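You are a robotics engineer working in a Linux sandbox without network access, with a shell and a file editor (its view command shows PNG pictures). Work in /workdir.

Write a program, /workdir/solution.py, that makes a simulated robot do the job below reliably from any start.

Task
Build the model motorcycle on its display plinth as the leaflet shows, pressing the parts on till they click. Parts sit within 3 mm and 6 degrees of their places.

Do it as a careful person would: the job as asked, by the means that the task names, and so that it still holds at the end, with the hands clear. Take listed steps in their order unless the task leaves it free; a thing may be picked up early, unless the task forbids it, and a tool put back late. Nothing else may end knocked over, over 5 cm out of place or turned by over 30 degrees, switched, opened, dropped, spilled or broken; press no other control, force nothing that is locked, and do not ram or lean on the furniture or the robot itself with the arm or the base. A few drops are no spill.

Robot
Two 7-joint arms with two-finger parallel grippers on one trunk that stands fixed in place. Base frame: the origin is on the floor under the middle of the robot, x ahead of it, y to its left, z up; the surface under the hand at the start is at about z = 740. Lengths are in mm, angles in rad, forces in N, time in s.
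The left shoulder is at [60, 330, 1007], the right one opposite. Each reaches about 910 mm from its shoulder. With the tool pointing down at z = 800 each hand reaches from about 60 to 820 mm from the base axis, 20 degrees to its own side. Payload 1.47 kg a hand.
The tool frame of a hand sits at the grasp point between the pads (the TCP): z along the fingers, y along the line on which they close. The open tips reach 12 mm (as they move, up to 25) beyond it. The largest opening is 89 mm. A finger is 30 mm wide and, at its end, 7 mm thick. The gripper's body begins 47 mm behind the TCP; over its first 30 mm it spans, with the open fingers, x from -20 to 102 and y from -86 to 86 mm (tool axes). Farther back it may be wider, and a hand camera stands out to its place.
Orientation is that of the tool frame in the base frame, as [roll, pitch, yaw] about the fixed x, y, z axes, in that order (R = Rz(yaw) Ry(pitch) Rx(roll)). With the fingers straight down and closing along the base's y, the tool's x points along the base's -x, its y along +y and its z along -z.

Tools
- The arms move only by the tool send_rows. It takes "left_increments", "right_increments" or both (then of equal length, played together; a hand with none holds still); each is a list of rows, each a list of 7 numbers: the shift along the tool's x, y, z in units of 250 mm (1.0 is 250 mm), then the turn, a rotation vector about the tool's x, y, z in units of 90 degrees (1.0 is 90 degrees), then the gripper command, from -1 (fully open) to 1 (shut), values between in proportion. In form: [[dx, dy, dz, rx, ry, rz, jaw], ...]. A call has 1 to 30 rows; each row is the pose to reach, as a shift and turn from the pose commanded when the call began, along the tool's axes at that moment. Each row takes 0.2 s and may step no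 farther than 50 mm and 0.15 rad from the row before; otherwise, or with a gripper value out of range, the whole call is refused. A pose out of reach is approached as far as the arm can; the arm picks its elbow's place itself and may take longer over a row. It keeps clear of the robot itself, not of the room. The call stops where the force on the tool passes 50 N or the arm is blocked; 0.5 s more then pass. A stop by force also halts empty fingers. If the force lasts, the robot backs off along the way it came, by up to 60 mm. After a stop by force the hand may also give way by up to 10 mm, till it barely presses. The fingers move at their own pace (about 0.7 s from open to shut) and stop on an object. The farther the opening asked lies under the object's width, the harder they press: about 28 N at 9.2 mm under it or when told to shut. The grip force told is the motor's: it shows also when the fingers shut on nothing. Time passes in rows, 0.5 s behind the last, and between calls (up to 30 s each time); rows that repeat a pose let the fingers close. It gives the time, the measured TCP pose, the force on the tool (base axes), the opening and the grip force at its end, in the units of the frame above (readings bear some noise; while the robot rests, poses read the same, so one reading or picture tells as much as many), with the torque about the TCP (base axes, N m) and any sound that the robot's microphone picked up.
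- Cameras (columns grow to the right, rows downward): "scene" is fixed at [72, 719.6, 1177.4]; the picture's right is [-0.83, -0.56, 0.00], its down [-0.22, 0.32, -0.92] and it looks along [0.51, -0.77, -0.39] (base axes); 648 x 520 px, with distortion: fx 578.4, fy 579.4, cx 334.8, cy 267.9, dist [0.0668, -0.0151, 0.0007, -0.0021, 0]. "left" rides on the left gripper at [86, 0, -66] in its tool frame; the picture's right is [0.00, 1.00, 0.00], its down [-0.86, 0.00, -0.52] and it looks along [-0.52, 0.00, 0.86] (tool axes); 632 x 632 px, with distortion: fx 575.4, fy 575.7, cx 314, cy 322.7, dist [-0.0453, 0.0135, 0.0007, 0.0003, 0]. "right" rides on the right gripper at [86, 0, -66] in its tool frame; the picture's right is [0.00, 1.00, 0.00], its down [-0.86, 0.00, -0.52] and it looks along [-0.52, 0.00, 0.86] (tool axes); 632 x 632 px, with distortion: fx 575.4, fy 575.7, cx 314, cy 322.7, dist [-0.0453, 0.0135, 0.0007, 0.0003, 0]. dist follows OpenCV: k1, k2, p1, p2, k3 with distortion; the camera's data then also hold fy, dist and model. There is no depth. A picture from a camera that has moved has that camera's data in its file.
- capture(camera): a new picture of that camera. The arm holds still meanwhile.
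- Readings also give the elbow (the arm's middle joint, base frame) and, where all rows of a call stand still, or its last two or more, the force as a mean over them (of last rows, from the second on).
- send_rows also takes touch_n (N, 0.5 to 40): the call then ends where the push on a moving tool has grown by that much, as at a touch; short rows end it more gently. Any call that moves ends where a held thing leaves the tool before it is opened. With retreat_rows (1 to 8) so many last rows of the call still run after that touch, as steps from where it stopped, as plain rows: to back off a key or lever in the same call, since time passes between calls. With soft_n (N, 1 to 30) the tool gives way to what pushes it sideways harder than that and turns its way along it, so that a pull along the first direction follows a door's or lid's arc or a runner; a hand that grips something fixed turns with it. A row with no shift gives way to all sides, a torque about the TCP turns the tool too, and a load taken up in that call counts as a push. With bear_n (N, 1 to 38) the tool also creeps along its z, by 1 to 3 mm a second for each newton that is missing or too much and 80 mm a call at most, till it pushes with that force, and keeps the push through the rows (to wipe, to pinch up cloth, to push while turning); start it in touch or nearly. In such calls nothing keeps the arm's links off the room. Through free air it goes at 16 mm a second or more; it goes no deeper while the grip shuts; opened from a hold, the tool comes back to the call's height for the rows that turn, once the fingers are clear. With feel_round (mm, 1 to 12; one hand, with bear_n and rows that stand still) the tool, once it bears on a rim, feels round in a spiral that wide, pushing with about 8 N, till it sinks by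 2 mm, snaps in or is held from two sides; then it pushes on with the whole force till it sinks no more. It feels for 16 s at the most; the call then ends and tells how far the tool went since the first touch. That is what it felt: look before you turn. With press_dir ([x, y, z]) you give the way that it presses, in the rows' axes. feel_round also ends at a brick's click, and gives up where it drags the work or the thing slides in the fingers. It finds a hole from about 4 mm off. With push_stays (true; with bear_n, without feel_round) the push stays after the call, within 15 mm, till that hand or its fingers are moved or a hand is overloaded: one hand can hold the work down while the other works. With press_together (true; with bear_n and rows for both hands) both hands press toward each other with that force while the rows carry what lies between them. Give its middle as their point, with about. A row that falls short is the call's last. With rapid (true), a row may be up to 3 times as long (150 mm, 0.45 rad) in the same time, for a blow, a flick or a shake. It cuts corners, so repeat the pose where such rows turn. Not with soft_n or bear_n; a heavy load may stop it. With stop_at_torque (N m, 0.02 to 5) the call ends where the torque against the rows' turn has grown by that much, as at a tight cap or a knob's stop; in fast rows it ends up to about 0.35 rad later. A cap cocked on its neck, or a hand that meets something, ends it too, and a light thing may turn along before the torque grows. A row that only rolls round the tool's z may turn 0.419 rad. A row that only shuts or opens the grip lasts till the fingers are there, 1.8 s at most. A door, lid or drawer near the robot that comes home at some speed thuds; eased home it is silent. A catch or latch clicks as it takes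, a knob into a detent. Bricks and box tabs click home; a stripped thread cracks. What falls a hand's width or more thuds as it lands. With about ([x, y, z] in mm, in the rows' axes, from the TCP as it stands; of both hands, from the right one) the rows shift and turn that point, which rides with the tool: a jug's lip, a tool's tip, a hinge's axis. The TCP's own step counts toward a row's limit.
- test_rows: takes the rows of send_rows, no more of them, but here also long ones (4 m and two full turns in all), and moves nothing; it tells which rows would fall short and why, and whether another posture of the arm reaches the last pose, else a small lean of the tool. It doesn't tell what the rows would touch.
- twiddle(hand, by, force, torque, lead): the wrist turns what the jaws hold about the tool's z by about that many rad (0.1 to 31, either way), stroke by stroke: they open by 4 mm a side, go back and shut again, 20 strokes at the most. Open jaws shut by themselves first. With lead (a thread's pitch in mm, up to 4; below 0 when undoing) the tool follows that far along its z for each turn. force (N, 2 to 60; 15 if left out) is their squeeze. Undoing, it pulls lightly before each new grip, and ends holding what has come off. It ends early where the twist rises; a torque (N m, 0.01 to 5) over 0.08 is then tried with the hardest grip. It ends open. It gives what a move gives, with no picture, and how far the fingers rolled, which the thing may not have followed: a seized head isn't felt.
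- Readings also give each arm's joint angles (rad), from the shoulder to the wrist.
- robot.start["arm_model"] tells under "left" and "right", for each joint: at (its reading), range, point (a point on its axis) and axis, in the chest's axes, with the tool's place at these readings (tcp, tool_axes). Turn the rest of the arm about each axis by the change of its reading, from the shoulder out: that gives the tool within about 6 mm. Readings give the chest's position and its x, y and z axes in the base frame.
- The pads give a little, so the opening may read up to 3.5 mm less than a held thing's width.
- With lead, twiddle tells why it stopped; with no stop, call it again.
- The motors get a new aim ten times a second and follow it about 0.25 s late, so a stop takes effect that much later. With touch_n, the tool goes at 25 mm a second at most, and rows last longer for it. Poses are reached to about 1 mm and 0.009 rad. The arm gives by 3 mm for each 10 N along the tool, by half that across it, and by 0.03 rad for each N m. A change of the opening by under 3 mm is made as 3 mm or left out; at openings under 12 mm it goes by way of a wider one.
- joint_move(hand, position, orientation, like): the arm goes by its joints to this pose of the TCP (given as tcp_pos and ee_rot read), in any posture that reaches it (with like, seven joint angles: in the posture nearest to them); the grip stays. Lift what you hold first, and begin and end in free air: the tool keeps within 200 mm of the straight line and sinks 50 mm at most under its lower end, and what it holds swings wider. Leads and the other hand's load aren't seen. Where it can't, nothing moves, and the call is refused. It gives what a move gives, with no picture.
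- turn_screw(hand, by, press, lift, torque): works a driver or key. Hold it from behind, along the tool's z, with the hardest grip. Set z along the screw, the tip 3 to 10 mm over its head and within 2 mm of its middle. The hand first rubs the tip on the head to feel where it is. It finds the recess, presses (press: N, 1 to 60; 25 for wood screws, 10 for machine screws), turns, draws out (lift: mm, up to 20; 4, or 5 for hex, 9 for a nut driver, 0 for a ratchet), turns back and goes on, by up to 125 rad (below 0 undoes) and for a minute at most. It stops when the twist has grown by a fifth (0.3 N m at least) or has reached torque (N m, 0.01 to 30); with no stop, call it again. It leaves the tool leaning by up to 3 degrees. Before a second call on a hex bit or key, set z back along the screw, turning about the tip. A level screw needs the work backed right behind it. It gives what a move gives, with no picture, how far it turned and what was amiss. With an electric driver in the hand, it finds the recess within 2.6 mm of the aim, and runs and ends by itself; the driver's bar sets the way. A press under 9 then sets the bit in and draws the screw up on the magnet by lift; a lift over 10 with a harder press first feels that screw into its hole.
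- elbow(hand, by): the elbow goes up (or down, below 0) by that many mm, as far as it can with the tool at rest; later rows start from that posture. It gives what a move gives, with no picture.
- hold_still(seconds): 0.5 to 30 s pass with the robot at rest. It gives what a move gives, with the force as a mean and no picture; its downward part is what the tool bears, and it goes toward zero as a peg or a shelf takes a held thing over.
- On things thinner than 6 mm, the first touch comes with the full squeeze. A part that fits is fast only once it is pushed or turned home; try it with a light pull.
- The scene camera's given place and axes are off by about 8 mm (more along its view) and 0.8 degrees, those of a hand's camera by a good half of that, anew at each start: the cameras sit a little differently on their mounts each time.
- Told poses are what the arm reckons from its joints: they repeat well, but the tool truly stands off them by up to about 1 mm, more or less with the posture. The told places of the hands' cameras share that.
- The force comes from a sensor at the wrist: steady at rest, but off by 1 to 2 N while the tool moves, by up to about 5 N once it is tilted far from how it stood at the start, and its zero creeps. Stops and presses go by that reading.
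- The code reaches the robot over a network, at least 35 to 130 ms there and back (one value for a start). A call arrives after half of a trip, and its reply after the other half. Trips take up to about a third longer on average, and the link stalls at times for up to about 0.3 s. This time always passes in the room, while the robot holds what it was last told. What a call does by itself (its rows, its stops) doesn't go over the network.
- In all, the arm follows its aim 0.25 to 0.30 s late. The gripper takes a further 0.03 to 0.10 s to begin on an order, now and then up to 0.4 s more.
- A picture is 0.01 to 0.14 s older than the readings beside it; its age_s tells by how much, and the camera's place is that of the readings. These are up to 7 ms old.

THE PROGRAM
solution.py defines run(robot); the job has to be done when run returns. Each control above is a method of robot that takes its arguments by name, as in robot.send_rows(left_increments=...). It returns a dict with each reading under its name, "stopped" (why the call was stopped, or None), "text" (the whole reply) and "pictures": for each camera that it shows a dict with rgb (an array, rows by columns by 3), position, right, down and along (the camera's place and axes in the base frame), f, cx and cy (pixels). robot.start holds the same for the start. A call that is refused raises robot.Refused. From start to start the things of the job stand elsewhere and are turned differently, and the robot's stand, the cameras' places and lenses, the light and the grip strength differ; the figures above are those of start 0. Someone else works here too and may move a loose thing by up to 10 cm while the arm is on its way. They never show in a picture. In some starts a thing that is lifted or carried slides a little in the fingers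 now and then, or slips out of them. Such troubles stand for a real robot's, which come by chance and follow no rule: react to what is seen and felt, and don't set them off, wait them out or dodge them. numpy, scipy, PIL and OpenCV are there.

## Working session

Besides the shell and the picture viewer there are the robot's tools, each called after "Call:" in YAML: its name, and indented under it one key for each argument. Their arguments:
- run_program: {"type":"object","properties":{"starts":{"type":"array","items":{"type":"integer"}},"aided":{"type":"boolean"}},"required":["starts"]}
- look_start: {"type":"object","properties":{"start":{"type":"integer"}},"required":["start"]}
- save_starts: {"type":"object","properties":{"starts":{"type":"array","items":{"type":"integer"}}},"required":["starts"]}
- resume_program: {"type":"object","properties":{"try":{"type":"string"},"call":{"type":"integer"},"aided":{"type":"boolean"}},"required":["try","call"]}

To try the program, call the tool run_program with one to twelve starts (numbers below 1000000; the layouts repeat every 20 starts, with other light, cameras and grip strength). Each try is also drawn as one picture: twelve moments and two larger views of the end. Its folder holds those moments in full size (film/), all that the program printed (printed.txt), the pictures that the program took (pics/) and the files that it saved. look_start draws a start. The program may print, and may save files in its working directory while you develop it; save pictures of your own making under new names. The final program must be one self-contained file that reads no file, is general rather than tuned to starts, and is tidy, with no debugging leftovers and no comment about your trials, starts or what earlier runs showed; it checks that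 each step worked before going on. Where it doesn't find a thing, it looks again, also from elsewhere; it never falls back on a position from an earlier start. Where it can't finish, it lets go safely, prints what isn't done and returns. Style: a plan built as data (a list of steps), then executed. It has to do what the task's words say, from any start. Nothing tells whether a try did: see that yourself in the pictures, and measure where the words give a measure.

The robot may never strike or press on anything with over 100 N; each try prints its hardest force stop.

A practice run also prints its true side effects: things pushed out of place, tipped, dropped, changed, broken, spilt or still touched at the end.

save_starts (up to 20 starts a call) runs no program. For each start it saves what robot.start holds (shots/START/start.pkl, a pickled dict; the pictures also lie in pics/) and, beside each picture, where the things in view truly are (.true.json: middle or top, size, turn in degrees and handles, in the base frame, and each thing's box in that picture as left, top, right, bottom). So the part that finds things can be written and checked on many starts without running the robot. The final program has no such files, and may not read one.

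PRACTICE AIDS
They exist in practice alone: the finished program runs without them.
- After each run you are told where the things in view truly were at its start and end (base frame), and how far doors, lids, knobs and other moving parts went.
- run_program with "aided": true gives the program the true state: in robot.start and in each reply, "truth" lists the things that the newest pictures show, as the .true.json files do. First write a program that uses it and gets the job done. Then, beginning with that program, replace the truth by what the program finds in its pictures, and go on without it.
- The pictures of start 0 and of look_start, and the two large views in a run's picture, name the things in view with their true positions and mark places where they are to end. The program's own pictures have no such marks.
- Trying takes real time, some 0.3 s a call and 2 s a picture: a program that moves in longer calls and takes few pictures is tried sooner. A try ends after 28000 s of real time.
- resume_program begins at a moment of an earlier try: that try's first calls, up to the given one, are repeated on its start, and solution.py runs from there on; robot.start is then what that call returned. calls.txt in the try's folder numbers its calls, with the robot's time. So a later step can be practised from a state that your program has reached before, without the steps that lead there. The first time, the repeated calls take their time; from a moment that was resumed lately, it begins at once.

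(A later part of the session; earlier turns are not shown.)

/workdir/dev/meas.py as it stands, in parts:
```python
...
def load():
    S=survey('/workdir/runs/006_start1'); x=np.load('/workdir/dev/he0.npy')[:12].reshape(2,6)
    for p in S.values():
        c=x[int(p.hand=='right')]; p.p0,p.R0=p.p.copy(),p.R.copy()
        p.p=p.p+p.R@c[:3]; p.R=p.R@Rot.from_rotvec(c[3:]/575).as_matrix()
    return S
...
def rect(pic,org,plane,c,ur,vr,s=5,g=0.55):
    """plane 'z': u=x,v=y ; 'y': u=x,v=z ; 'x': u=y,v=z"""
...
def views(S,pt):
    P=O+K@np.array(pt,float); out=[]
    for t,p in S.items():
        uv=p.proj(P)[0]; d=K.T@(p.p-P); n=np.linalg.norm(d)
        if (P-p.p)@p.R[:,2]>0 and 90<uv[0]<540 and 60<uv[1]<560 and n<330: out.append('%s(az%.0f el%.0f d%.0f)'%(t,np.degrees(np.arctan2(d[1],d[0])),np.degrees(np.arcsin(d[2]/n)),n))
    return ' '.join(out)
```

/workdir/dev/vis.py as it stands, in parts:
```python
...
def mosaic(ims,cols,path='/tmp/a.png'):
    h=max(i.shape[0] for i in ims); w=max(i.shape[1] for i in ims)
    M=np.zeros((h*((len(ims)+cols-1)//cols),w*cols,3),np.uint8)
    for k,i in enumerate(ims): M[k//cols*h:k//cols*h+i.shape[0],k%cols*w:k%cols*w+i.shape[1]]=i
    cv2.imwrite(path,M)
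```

View /tmp/a.png

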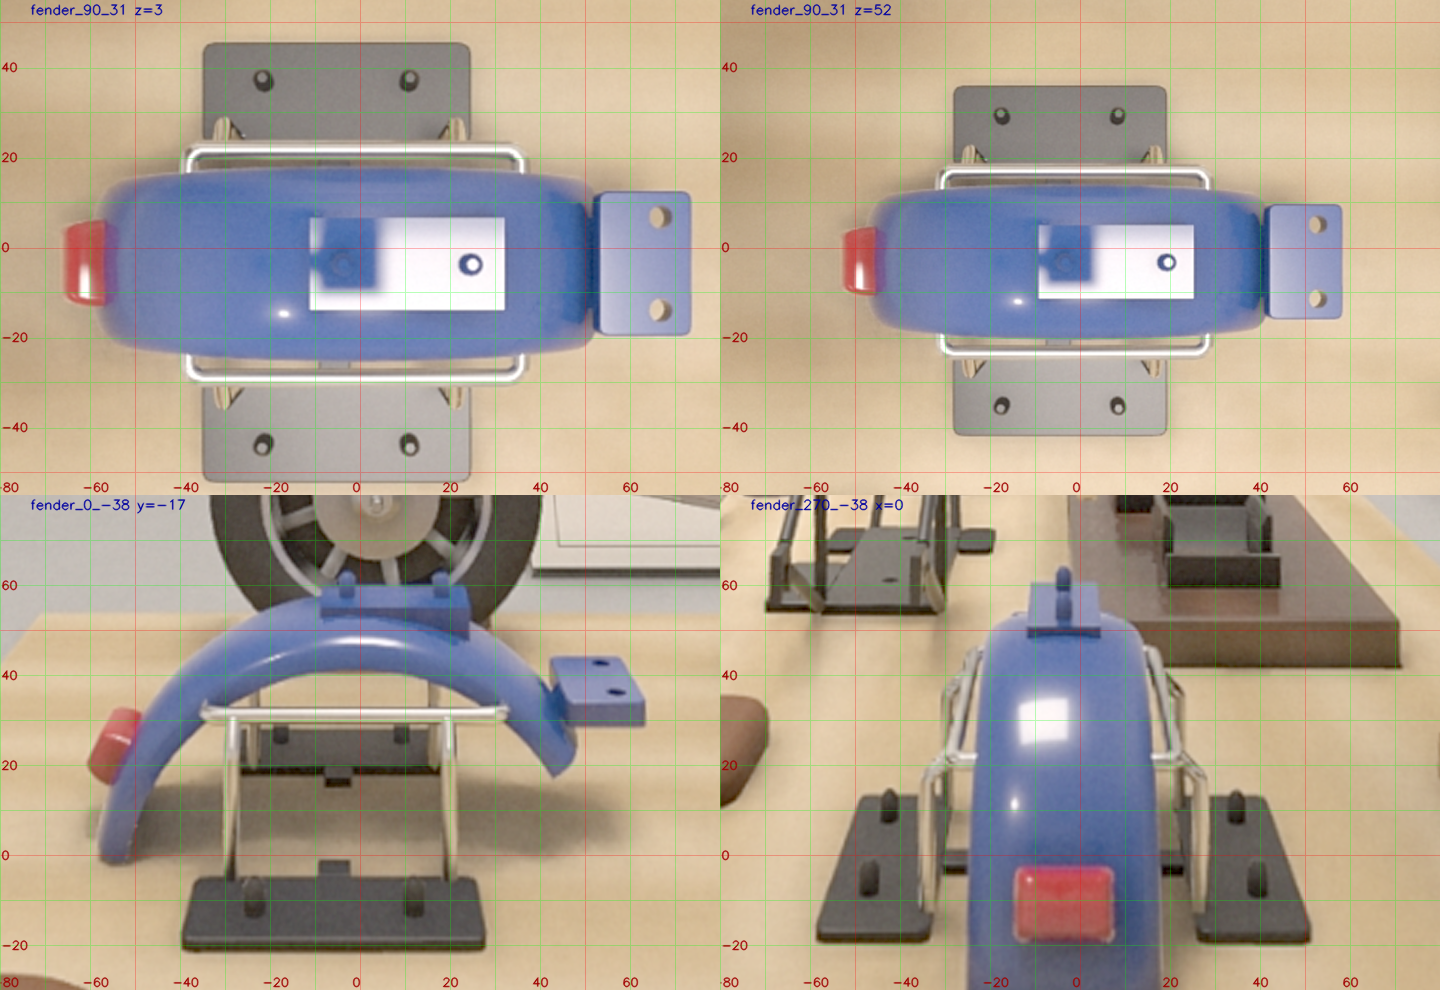

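View /tmp/b.png

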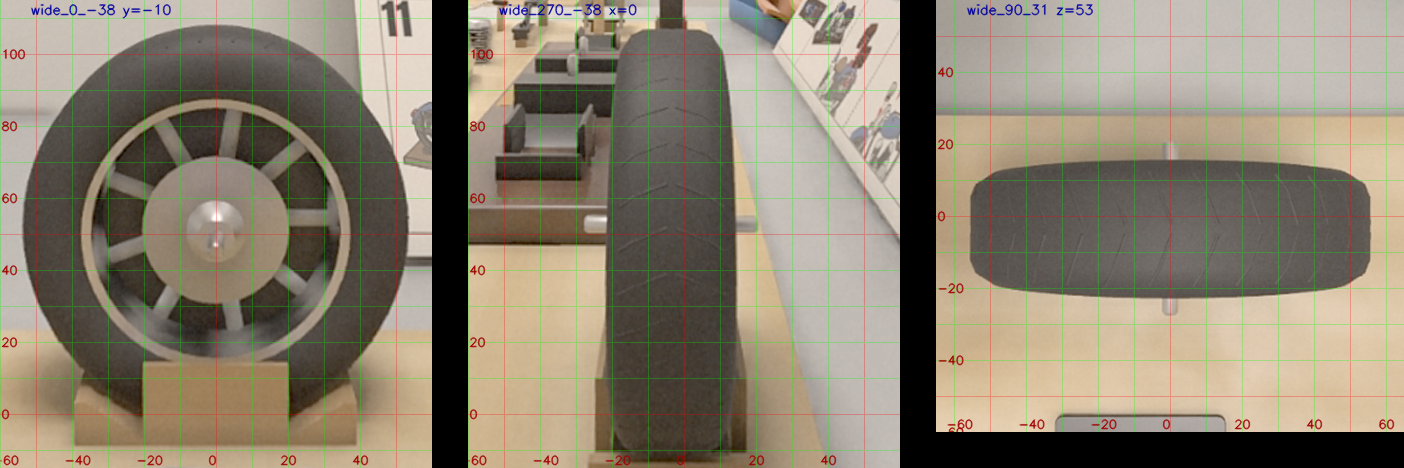

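View /tmp/c.png

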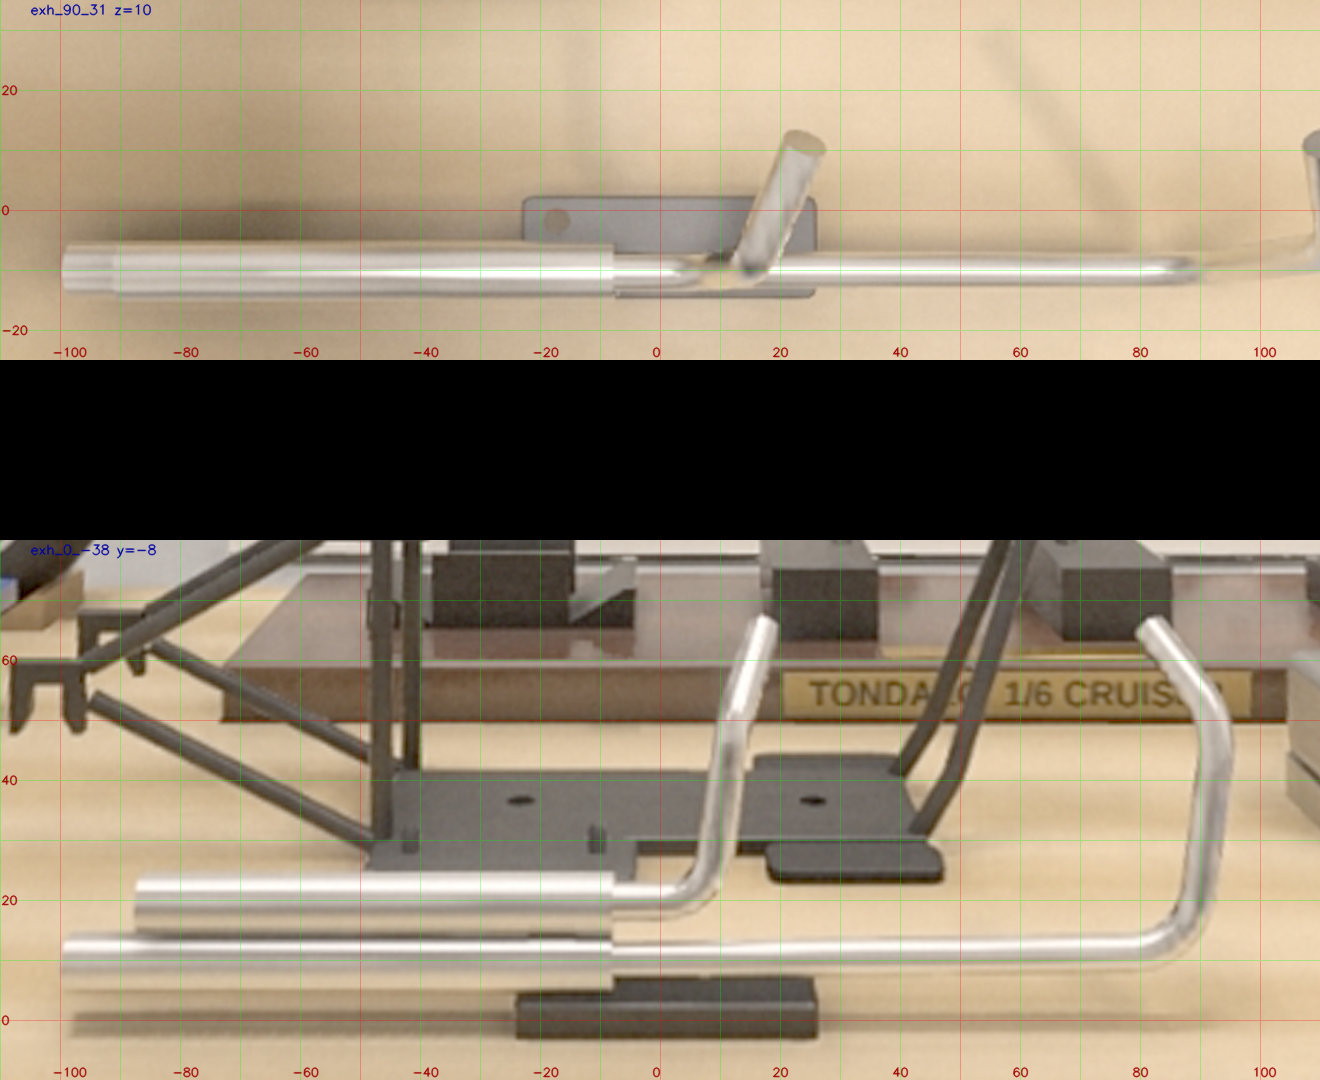

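```bash
cd /workdir; python3 -c "
import sys;sys.path.insert(0,'dev')
from meas import *
S=load()
for n,p in [('engine',(207,5,25)),('back',(450,38,40)),('fork',(462,110,60)),('bar',(520,-60,35))]: print(n,views(S,p))
o=np.array([207,5,0])
mosaic([rect(S['engine_-90_31'],o,'z',25,(-55,55),(-35,35),5,.8),rect(S['engine_-180_-38'],o,'y',0,(-55,55),(-10,60),5,.8),rect(S['engine_-270_-38'],o,'x',0,(-55,55),(-10,60),5,.8),
rect(S['tank_-90_31'],[196,-82,0],'z',10,(-55,55),(-35,35),5,.8),rect(S['tank_-180_-38'],[196,-82,0],'y',0,(-55,55),(-20,50),5,.8),rect(S['cyl_-180_-38'],[296,-49,0],'y',0,(-55,55),(-15,55),5,.8),
rect(S['lamp_-90_31'],[382,-62,0],'z',28,(-55,55),(-35,35),5,.8),rect(S['lamp_-180_-38'],[382,-62,0],'y',0,(-55,55),(-15,55),5,.8),rect(S['lamp_-270_-38'],[382,-62,0],'x',0,(-55,55),(-15,55),5,.8)],3)
"
```

```text
engine plM_270_0(az155 el37 d315) frameF_270_0(az-178 el37 d315) engine_0_0(az-91 el57 d220) tank_0_0(az-94 el42 d269) plF_0_-38(az-80 el32 d219) engine_0_-38(az-83 el29 d239) tank_0_-38(az-83 el29 d238) cyl_0_-38(az-83 el29 d238) lamp_0_-38(az-83 el29 d238) bar_0_-38(az-83 el29 d238) back_0_-38(az-82 el29 d239) engine_-90_0(az-172 el60 d212) tank_-90_0(az-145 el51 d234) engine_-90_-38(az171 el24 d297) tank_-90_-38(az173 el24 d299) cyl_-90_-38(az-172 el29 d278) lamp_-90_-38(az-158 el37 d224) engine_-90_31(az-74 el86 d212) plF_-180_0(az81 el40 d287) engine_-180_0(az89 el64 d204) tank_-180_0(az110 el82 d183) engine_-180_-38(az82 el27 d319) tank_-180_-38(az92 el26 d263) cyl_-180_-38(az86 el25 d279) lamp_-180_-38(az77 el25 d290) engine_-270_0(az-9 el59 d212) cyl_-270_0(az-9 el40 d306) engine_-270_-38(az-3 el22 d316)
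back lamp_0_0(az-108 el39 d293) bar_0_0(az-72 el40 d288) back_0_0(az-91 el60 d216) fork_0_0(az-67 el82 d188) fork_0_-38(az-87 el34 d212) narrow_0_-38(az-98 el42 d177) lamp_-90_0(az-152 el41 d279) back_-90_0(az-180 el60 d216) fork_-90_0(az139 el59 d217) bar_-90_-38(az-158 el24 d287) back_-90_-38(az180 el21 d321) fork_-90_-38(az162 el26 d273) back_-90_31(az27 el89 d216) fork_-90_31(az79 el71 d229) back_-180_0(az90 el60 d216) fork_-180_0(az85 el48 d249) narrow_-180_0(az94 el37 d308) bar_-180_-38(az106 el27 d252) back_-180_-38(az106 el27 d252) back_-270_0(az-0 el60 d217) fork_-270_0(az34 el55 d225) cyl_-270_-38(az-17 el27 d264) lamp_-270_-38(az-21 el22 d315) back_-270_-38(az-0 el22 d320) fork_-270_-38(az15 el24 d293) narrow_-270_-38(az23 el23 d303)
fork back_0_0(az-94 el43 d246) fork_0_0(az-91 el60 d193) narrow_0_0(az-140 el75 d169) fork_0_-38(az-90 el22 d266) narrow_0_-38(az-99 el26 d227) back_-90_0(az-149 el50 d218) fork_-90_0(az179 el60 d192) narrow_-90_0(az150 el47 d222) fork_-90_-38(az179 el22 d265) back_-90_31(az-97 el70 d208) fork_-90_31(az34 el89 d196) narrow_-90_31(az110 el68 d212) back_-180_0(az108 el77 d171) fork_-180_0(az89 el60 d190) narrow_-180_0(az99 el43 d242) back_-270_0(az-37 el54 d207) fork_-270_0(az-1 el60 d191) narrow_-270_0(az45 el59 d192) back_-270_-38(az-14 el18 d311) fork_-270_-38(az-0 el22 d265) narrow_-270_-38(az8 el22 d267)
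bar bar_0_0(az-91 el60 d221) lamp_-90_0(az-180 el37 d317) bar_-90_0(az179 el60 d222) bar_-90_31(az26 el89 d222) bar_-180_0(az89 el60 d221) back_-180_0(az109 el41 d291) bar_-270_0(az-1 el60 d222) cyl_-270_-38(az10 el38 d200) lamp_-270_-38(az-1 el31 d238) back_-270_-38(az23 el26 d276)
```

View /tmp/a.png

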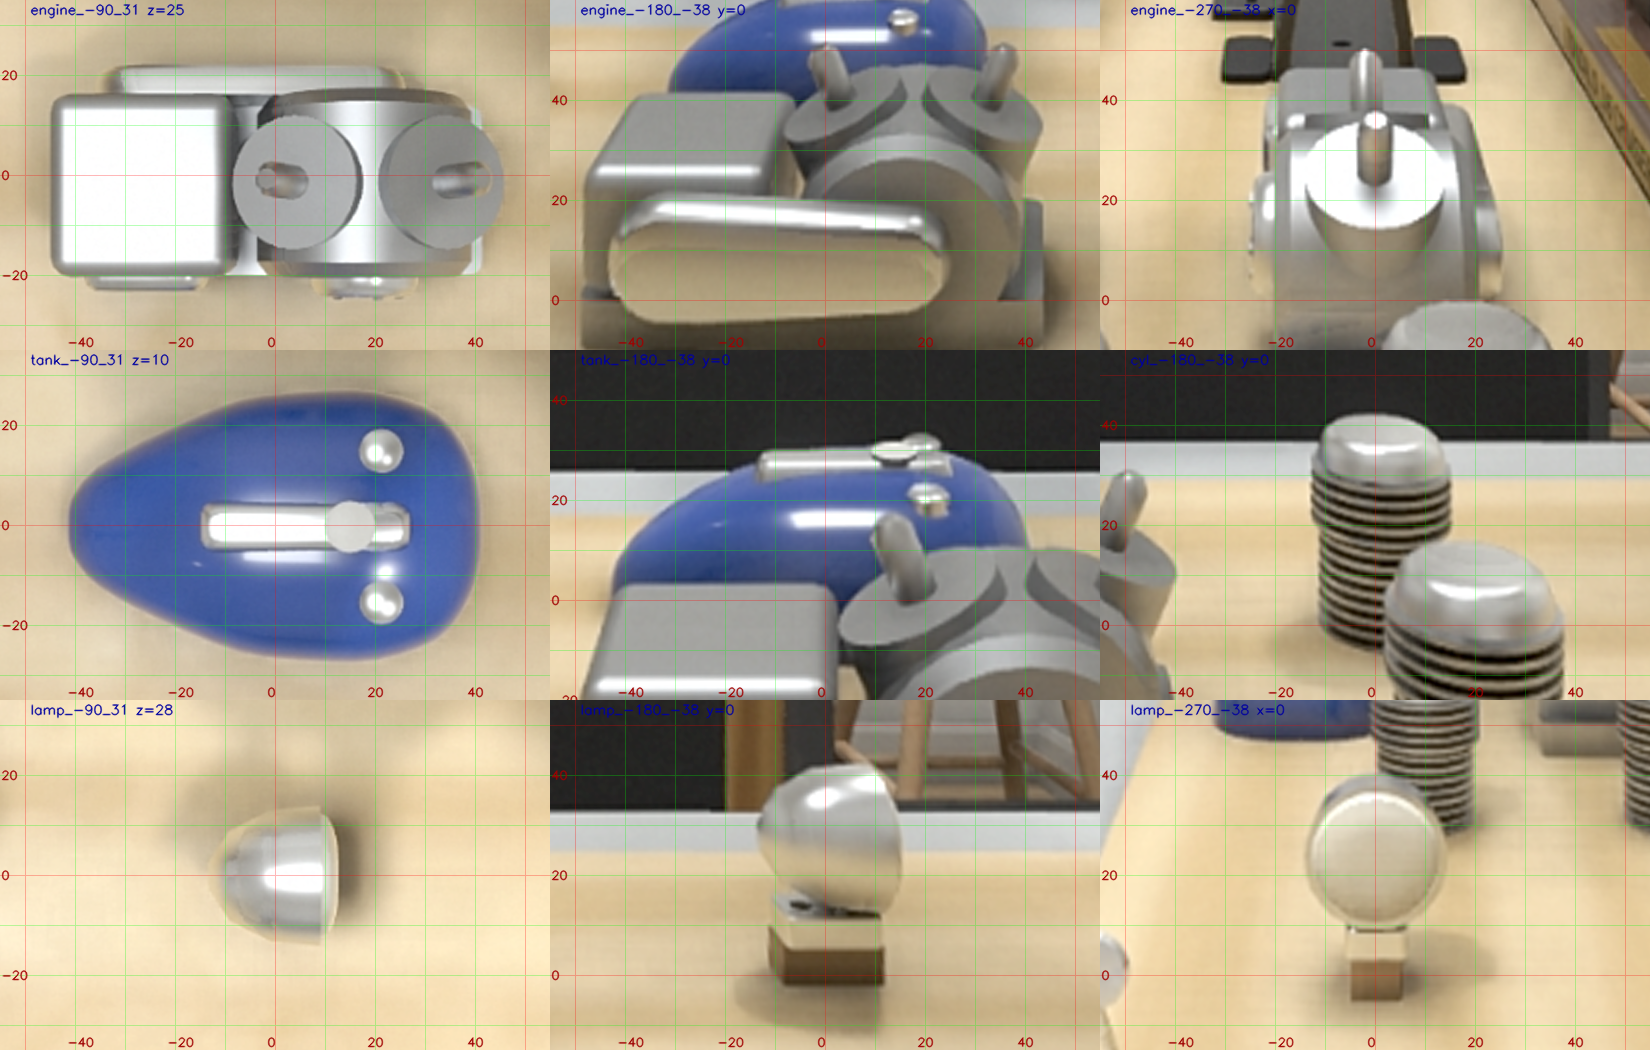

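```bash
cd /workdir; python3 -c "
import sys;sys.path.insert(0,'dev')
from meas import *
S=load()
o=np.array([450,38,0])
a=[rect(S['back_-90_31'],o,'z',30,(-90,90),(-25,25),4.5),rect(S['back_0_0'],o,'y',0,(-90,90),(-15,85),4.5)]
a=np.vstack(a)
o=np.array([462,110,0])
b=rect(S['fork_0_-38'],o,'y',-19,(-70,70),(-15,135),4.5,.8)
cv2.imwrite('/tmp/a.png',np.hstack([a,b]))
mosaic([rect(S['fork_-90_31'],o,'z',112,(-70,70),(-35,35),4.5,.8),rect(S['fork_-90_31'],o,'z',76,(-70,70),(-35,35),4.5,.8)],1,'/tmp/b.png')
b=cv2.imread('/tmp/b.png')
cv2.imwrite('/tmp/b.png',np.hstack([b,rect(S['fork_-270_-38'],o,'x',0,(-40,40),(-10,130),4.5,.8),rect(S['fork_-90_-38'],o,'x',0,(-40,40),(-10,130),4.5,.8)]))
o=np.array([520,-60,0])
mosaic([rect(S['bar_-90_31'],o,'z',25,(-45,45),(-75,75),3.6,.8),rect(S['lamp_-270_-38'],o,'x',0,(-75,75),(-30,70),3.6,.8),rect(S['bar_0_0'],o,'y',0,(-45,45),(-65,85),3.6,.8)],3,'/tmp/c.png')
"
```

```text
(no output)
```

View /tmp/a.png

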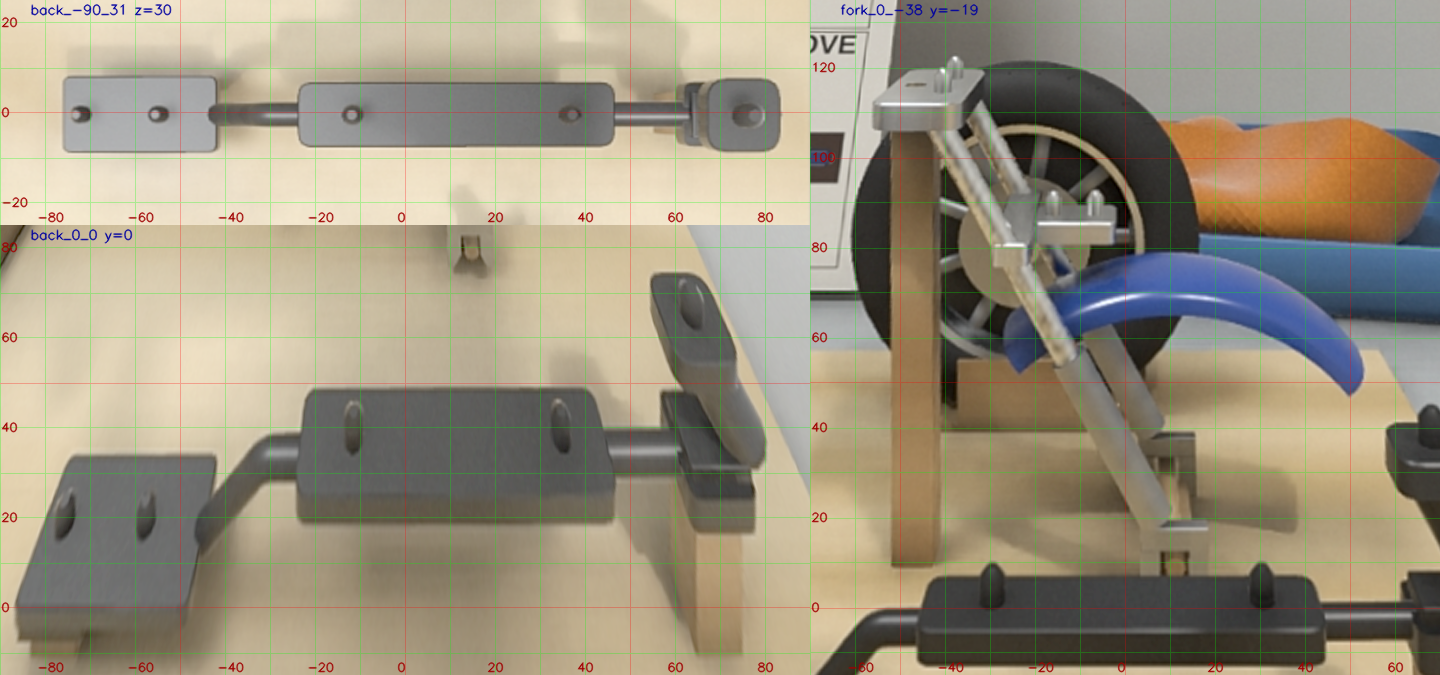

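View /tmp/b.png

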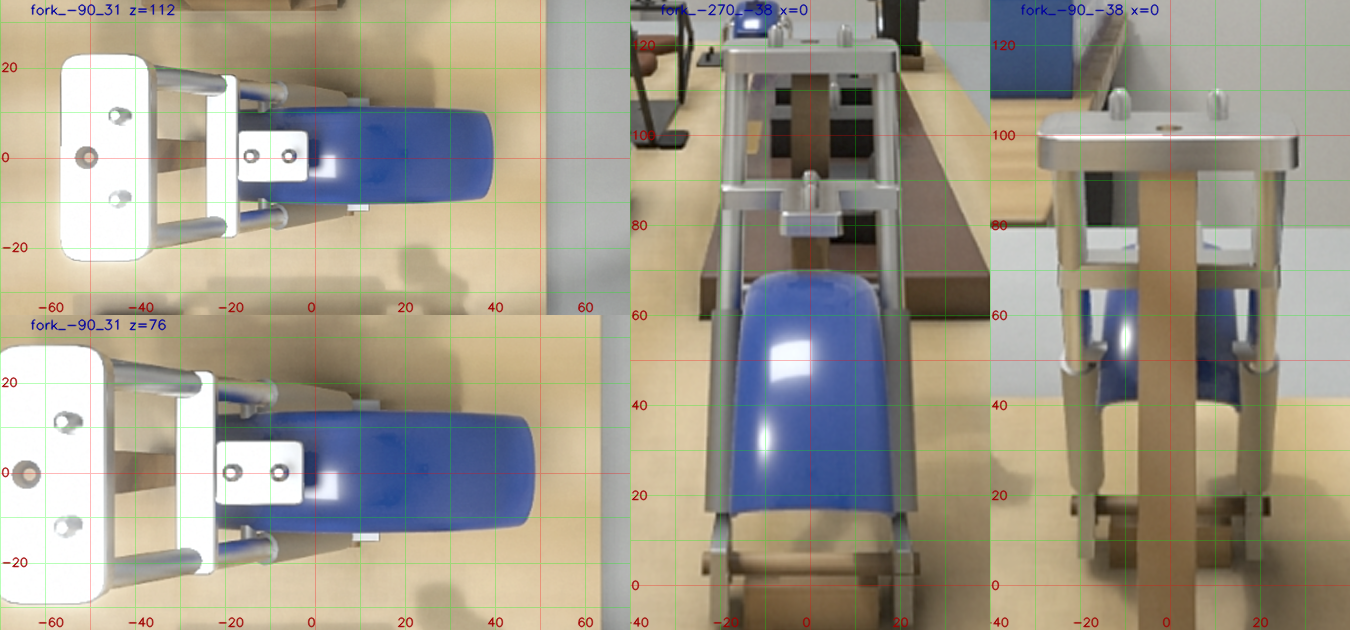

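View /tmp/c.png

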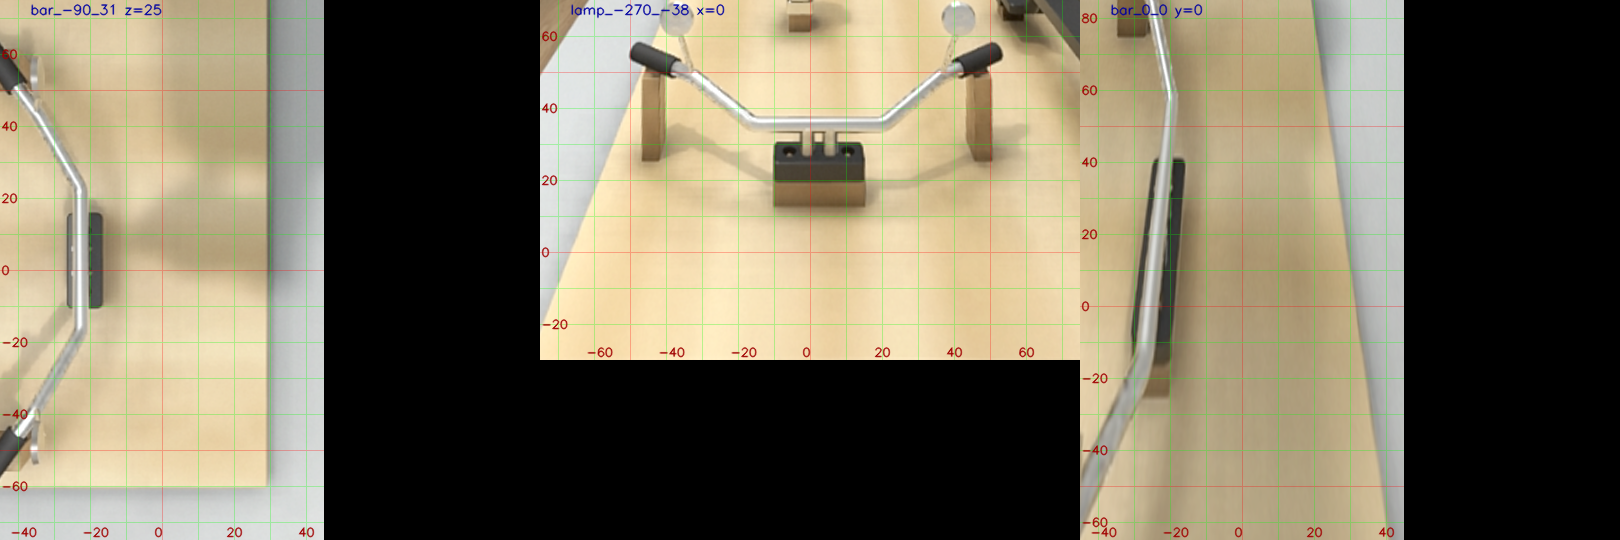

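```bash
cd /workdir; python3 -c "
import sys;sys.path.insert(0,'dev')
from meas import *
S=load()
o=np.array([497.5,-57,0])
a=[rect(S['bar_-90_31'],o,'z',36,(-45,15),(-70,70),3.4,.8),rect(S['lamp_-270_-38'],o,'x',-18,(-75,75),(-10,65),3.4,.8),rect(S['pann_90_31'],[-215,-58,0],'z',8,(-90,85),(-55,65),4)]
a=[cv2.copyMakeBorder(i,0,480-i.shape[0],0,0,0) for i in a]
b=[rect(S['back_-180_-38'],[450,38,0],'y',0,(-90,90),(-10,80),4),rect(S['pann_0_0'],[-215,-90,0],'y',-10,(-90,83),(-10,80),4)]
a=np.hstack(a);b=np.hstack(b); w=min(a.shape[1],b.shape[1])
cv2.imwrite('/tmp/a.png',np.vstack([a[:,:w],b[:,:w]]))
for t,z in [('plR_0_0',0),('plR_90_31',0)]: pass
p=S['pann_90_0']; 
for t in ['pann_270_0','wide_270_0','narrow_-270_0']: print(t)
mosaic([rect(S['pann_270_0'],[0,0,0],'z',0,(-340,-240),(-150,-50),3),rect(S['wide_270_0'],[0,0,0],'z',0,(-340,-240),(150,250),3),rect(S['narrow_-270_0'],[0,0,0],'z',0,(480,580),(150,250),3),rect(S['narrow_-270_-38'],[432,183,0],'x',0,(-40,40),(-10,115),2.4)],4,'/tmp/b.png')
"
```

```text
pann_270_0
wide_270_0
narrow_-270_0
```

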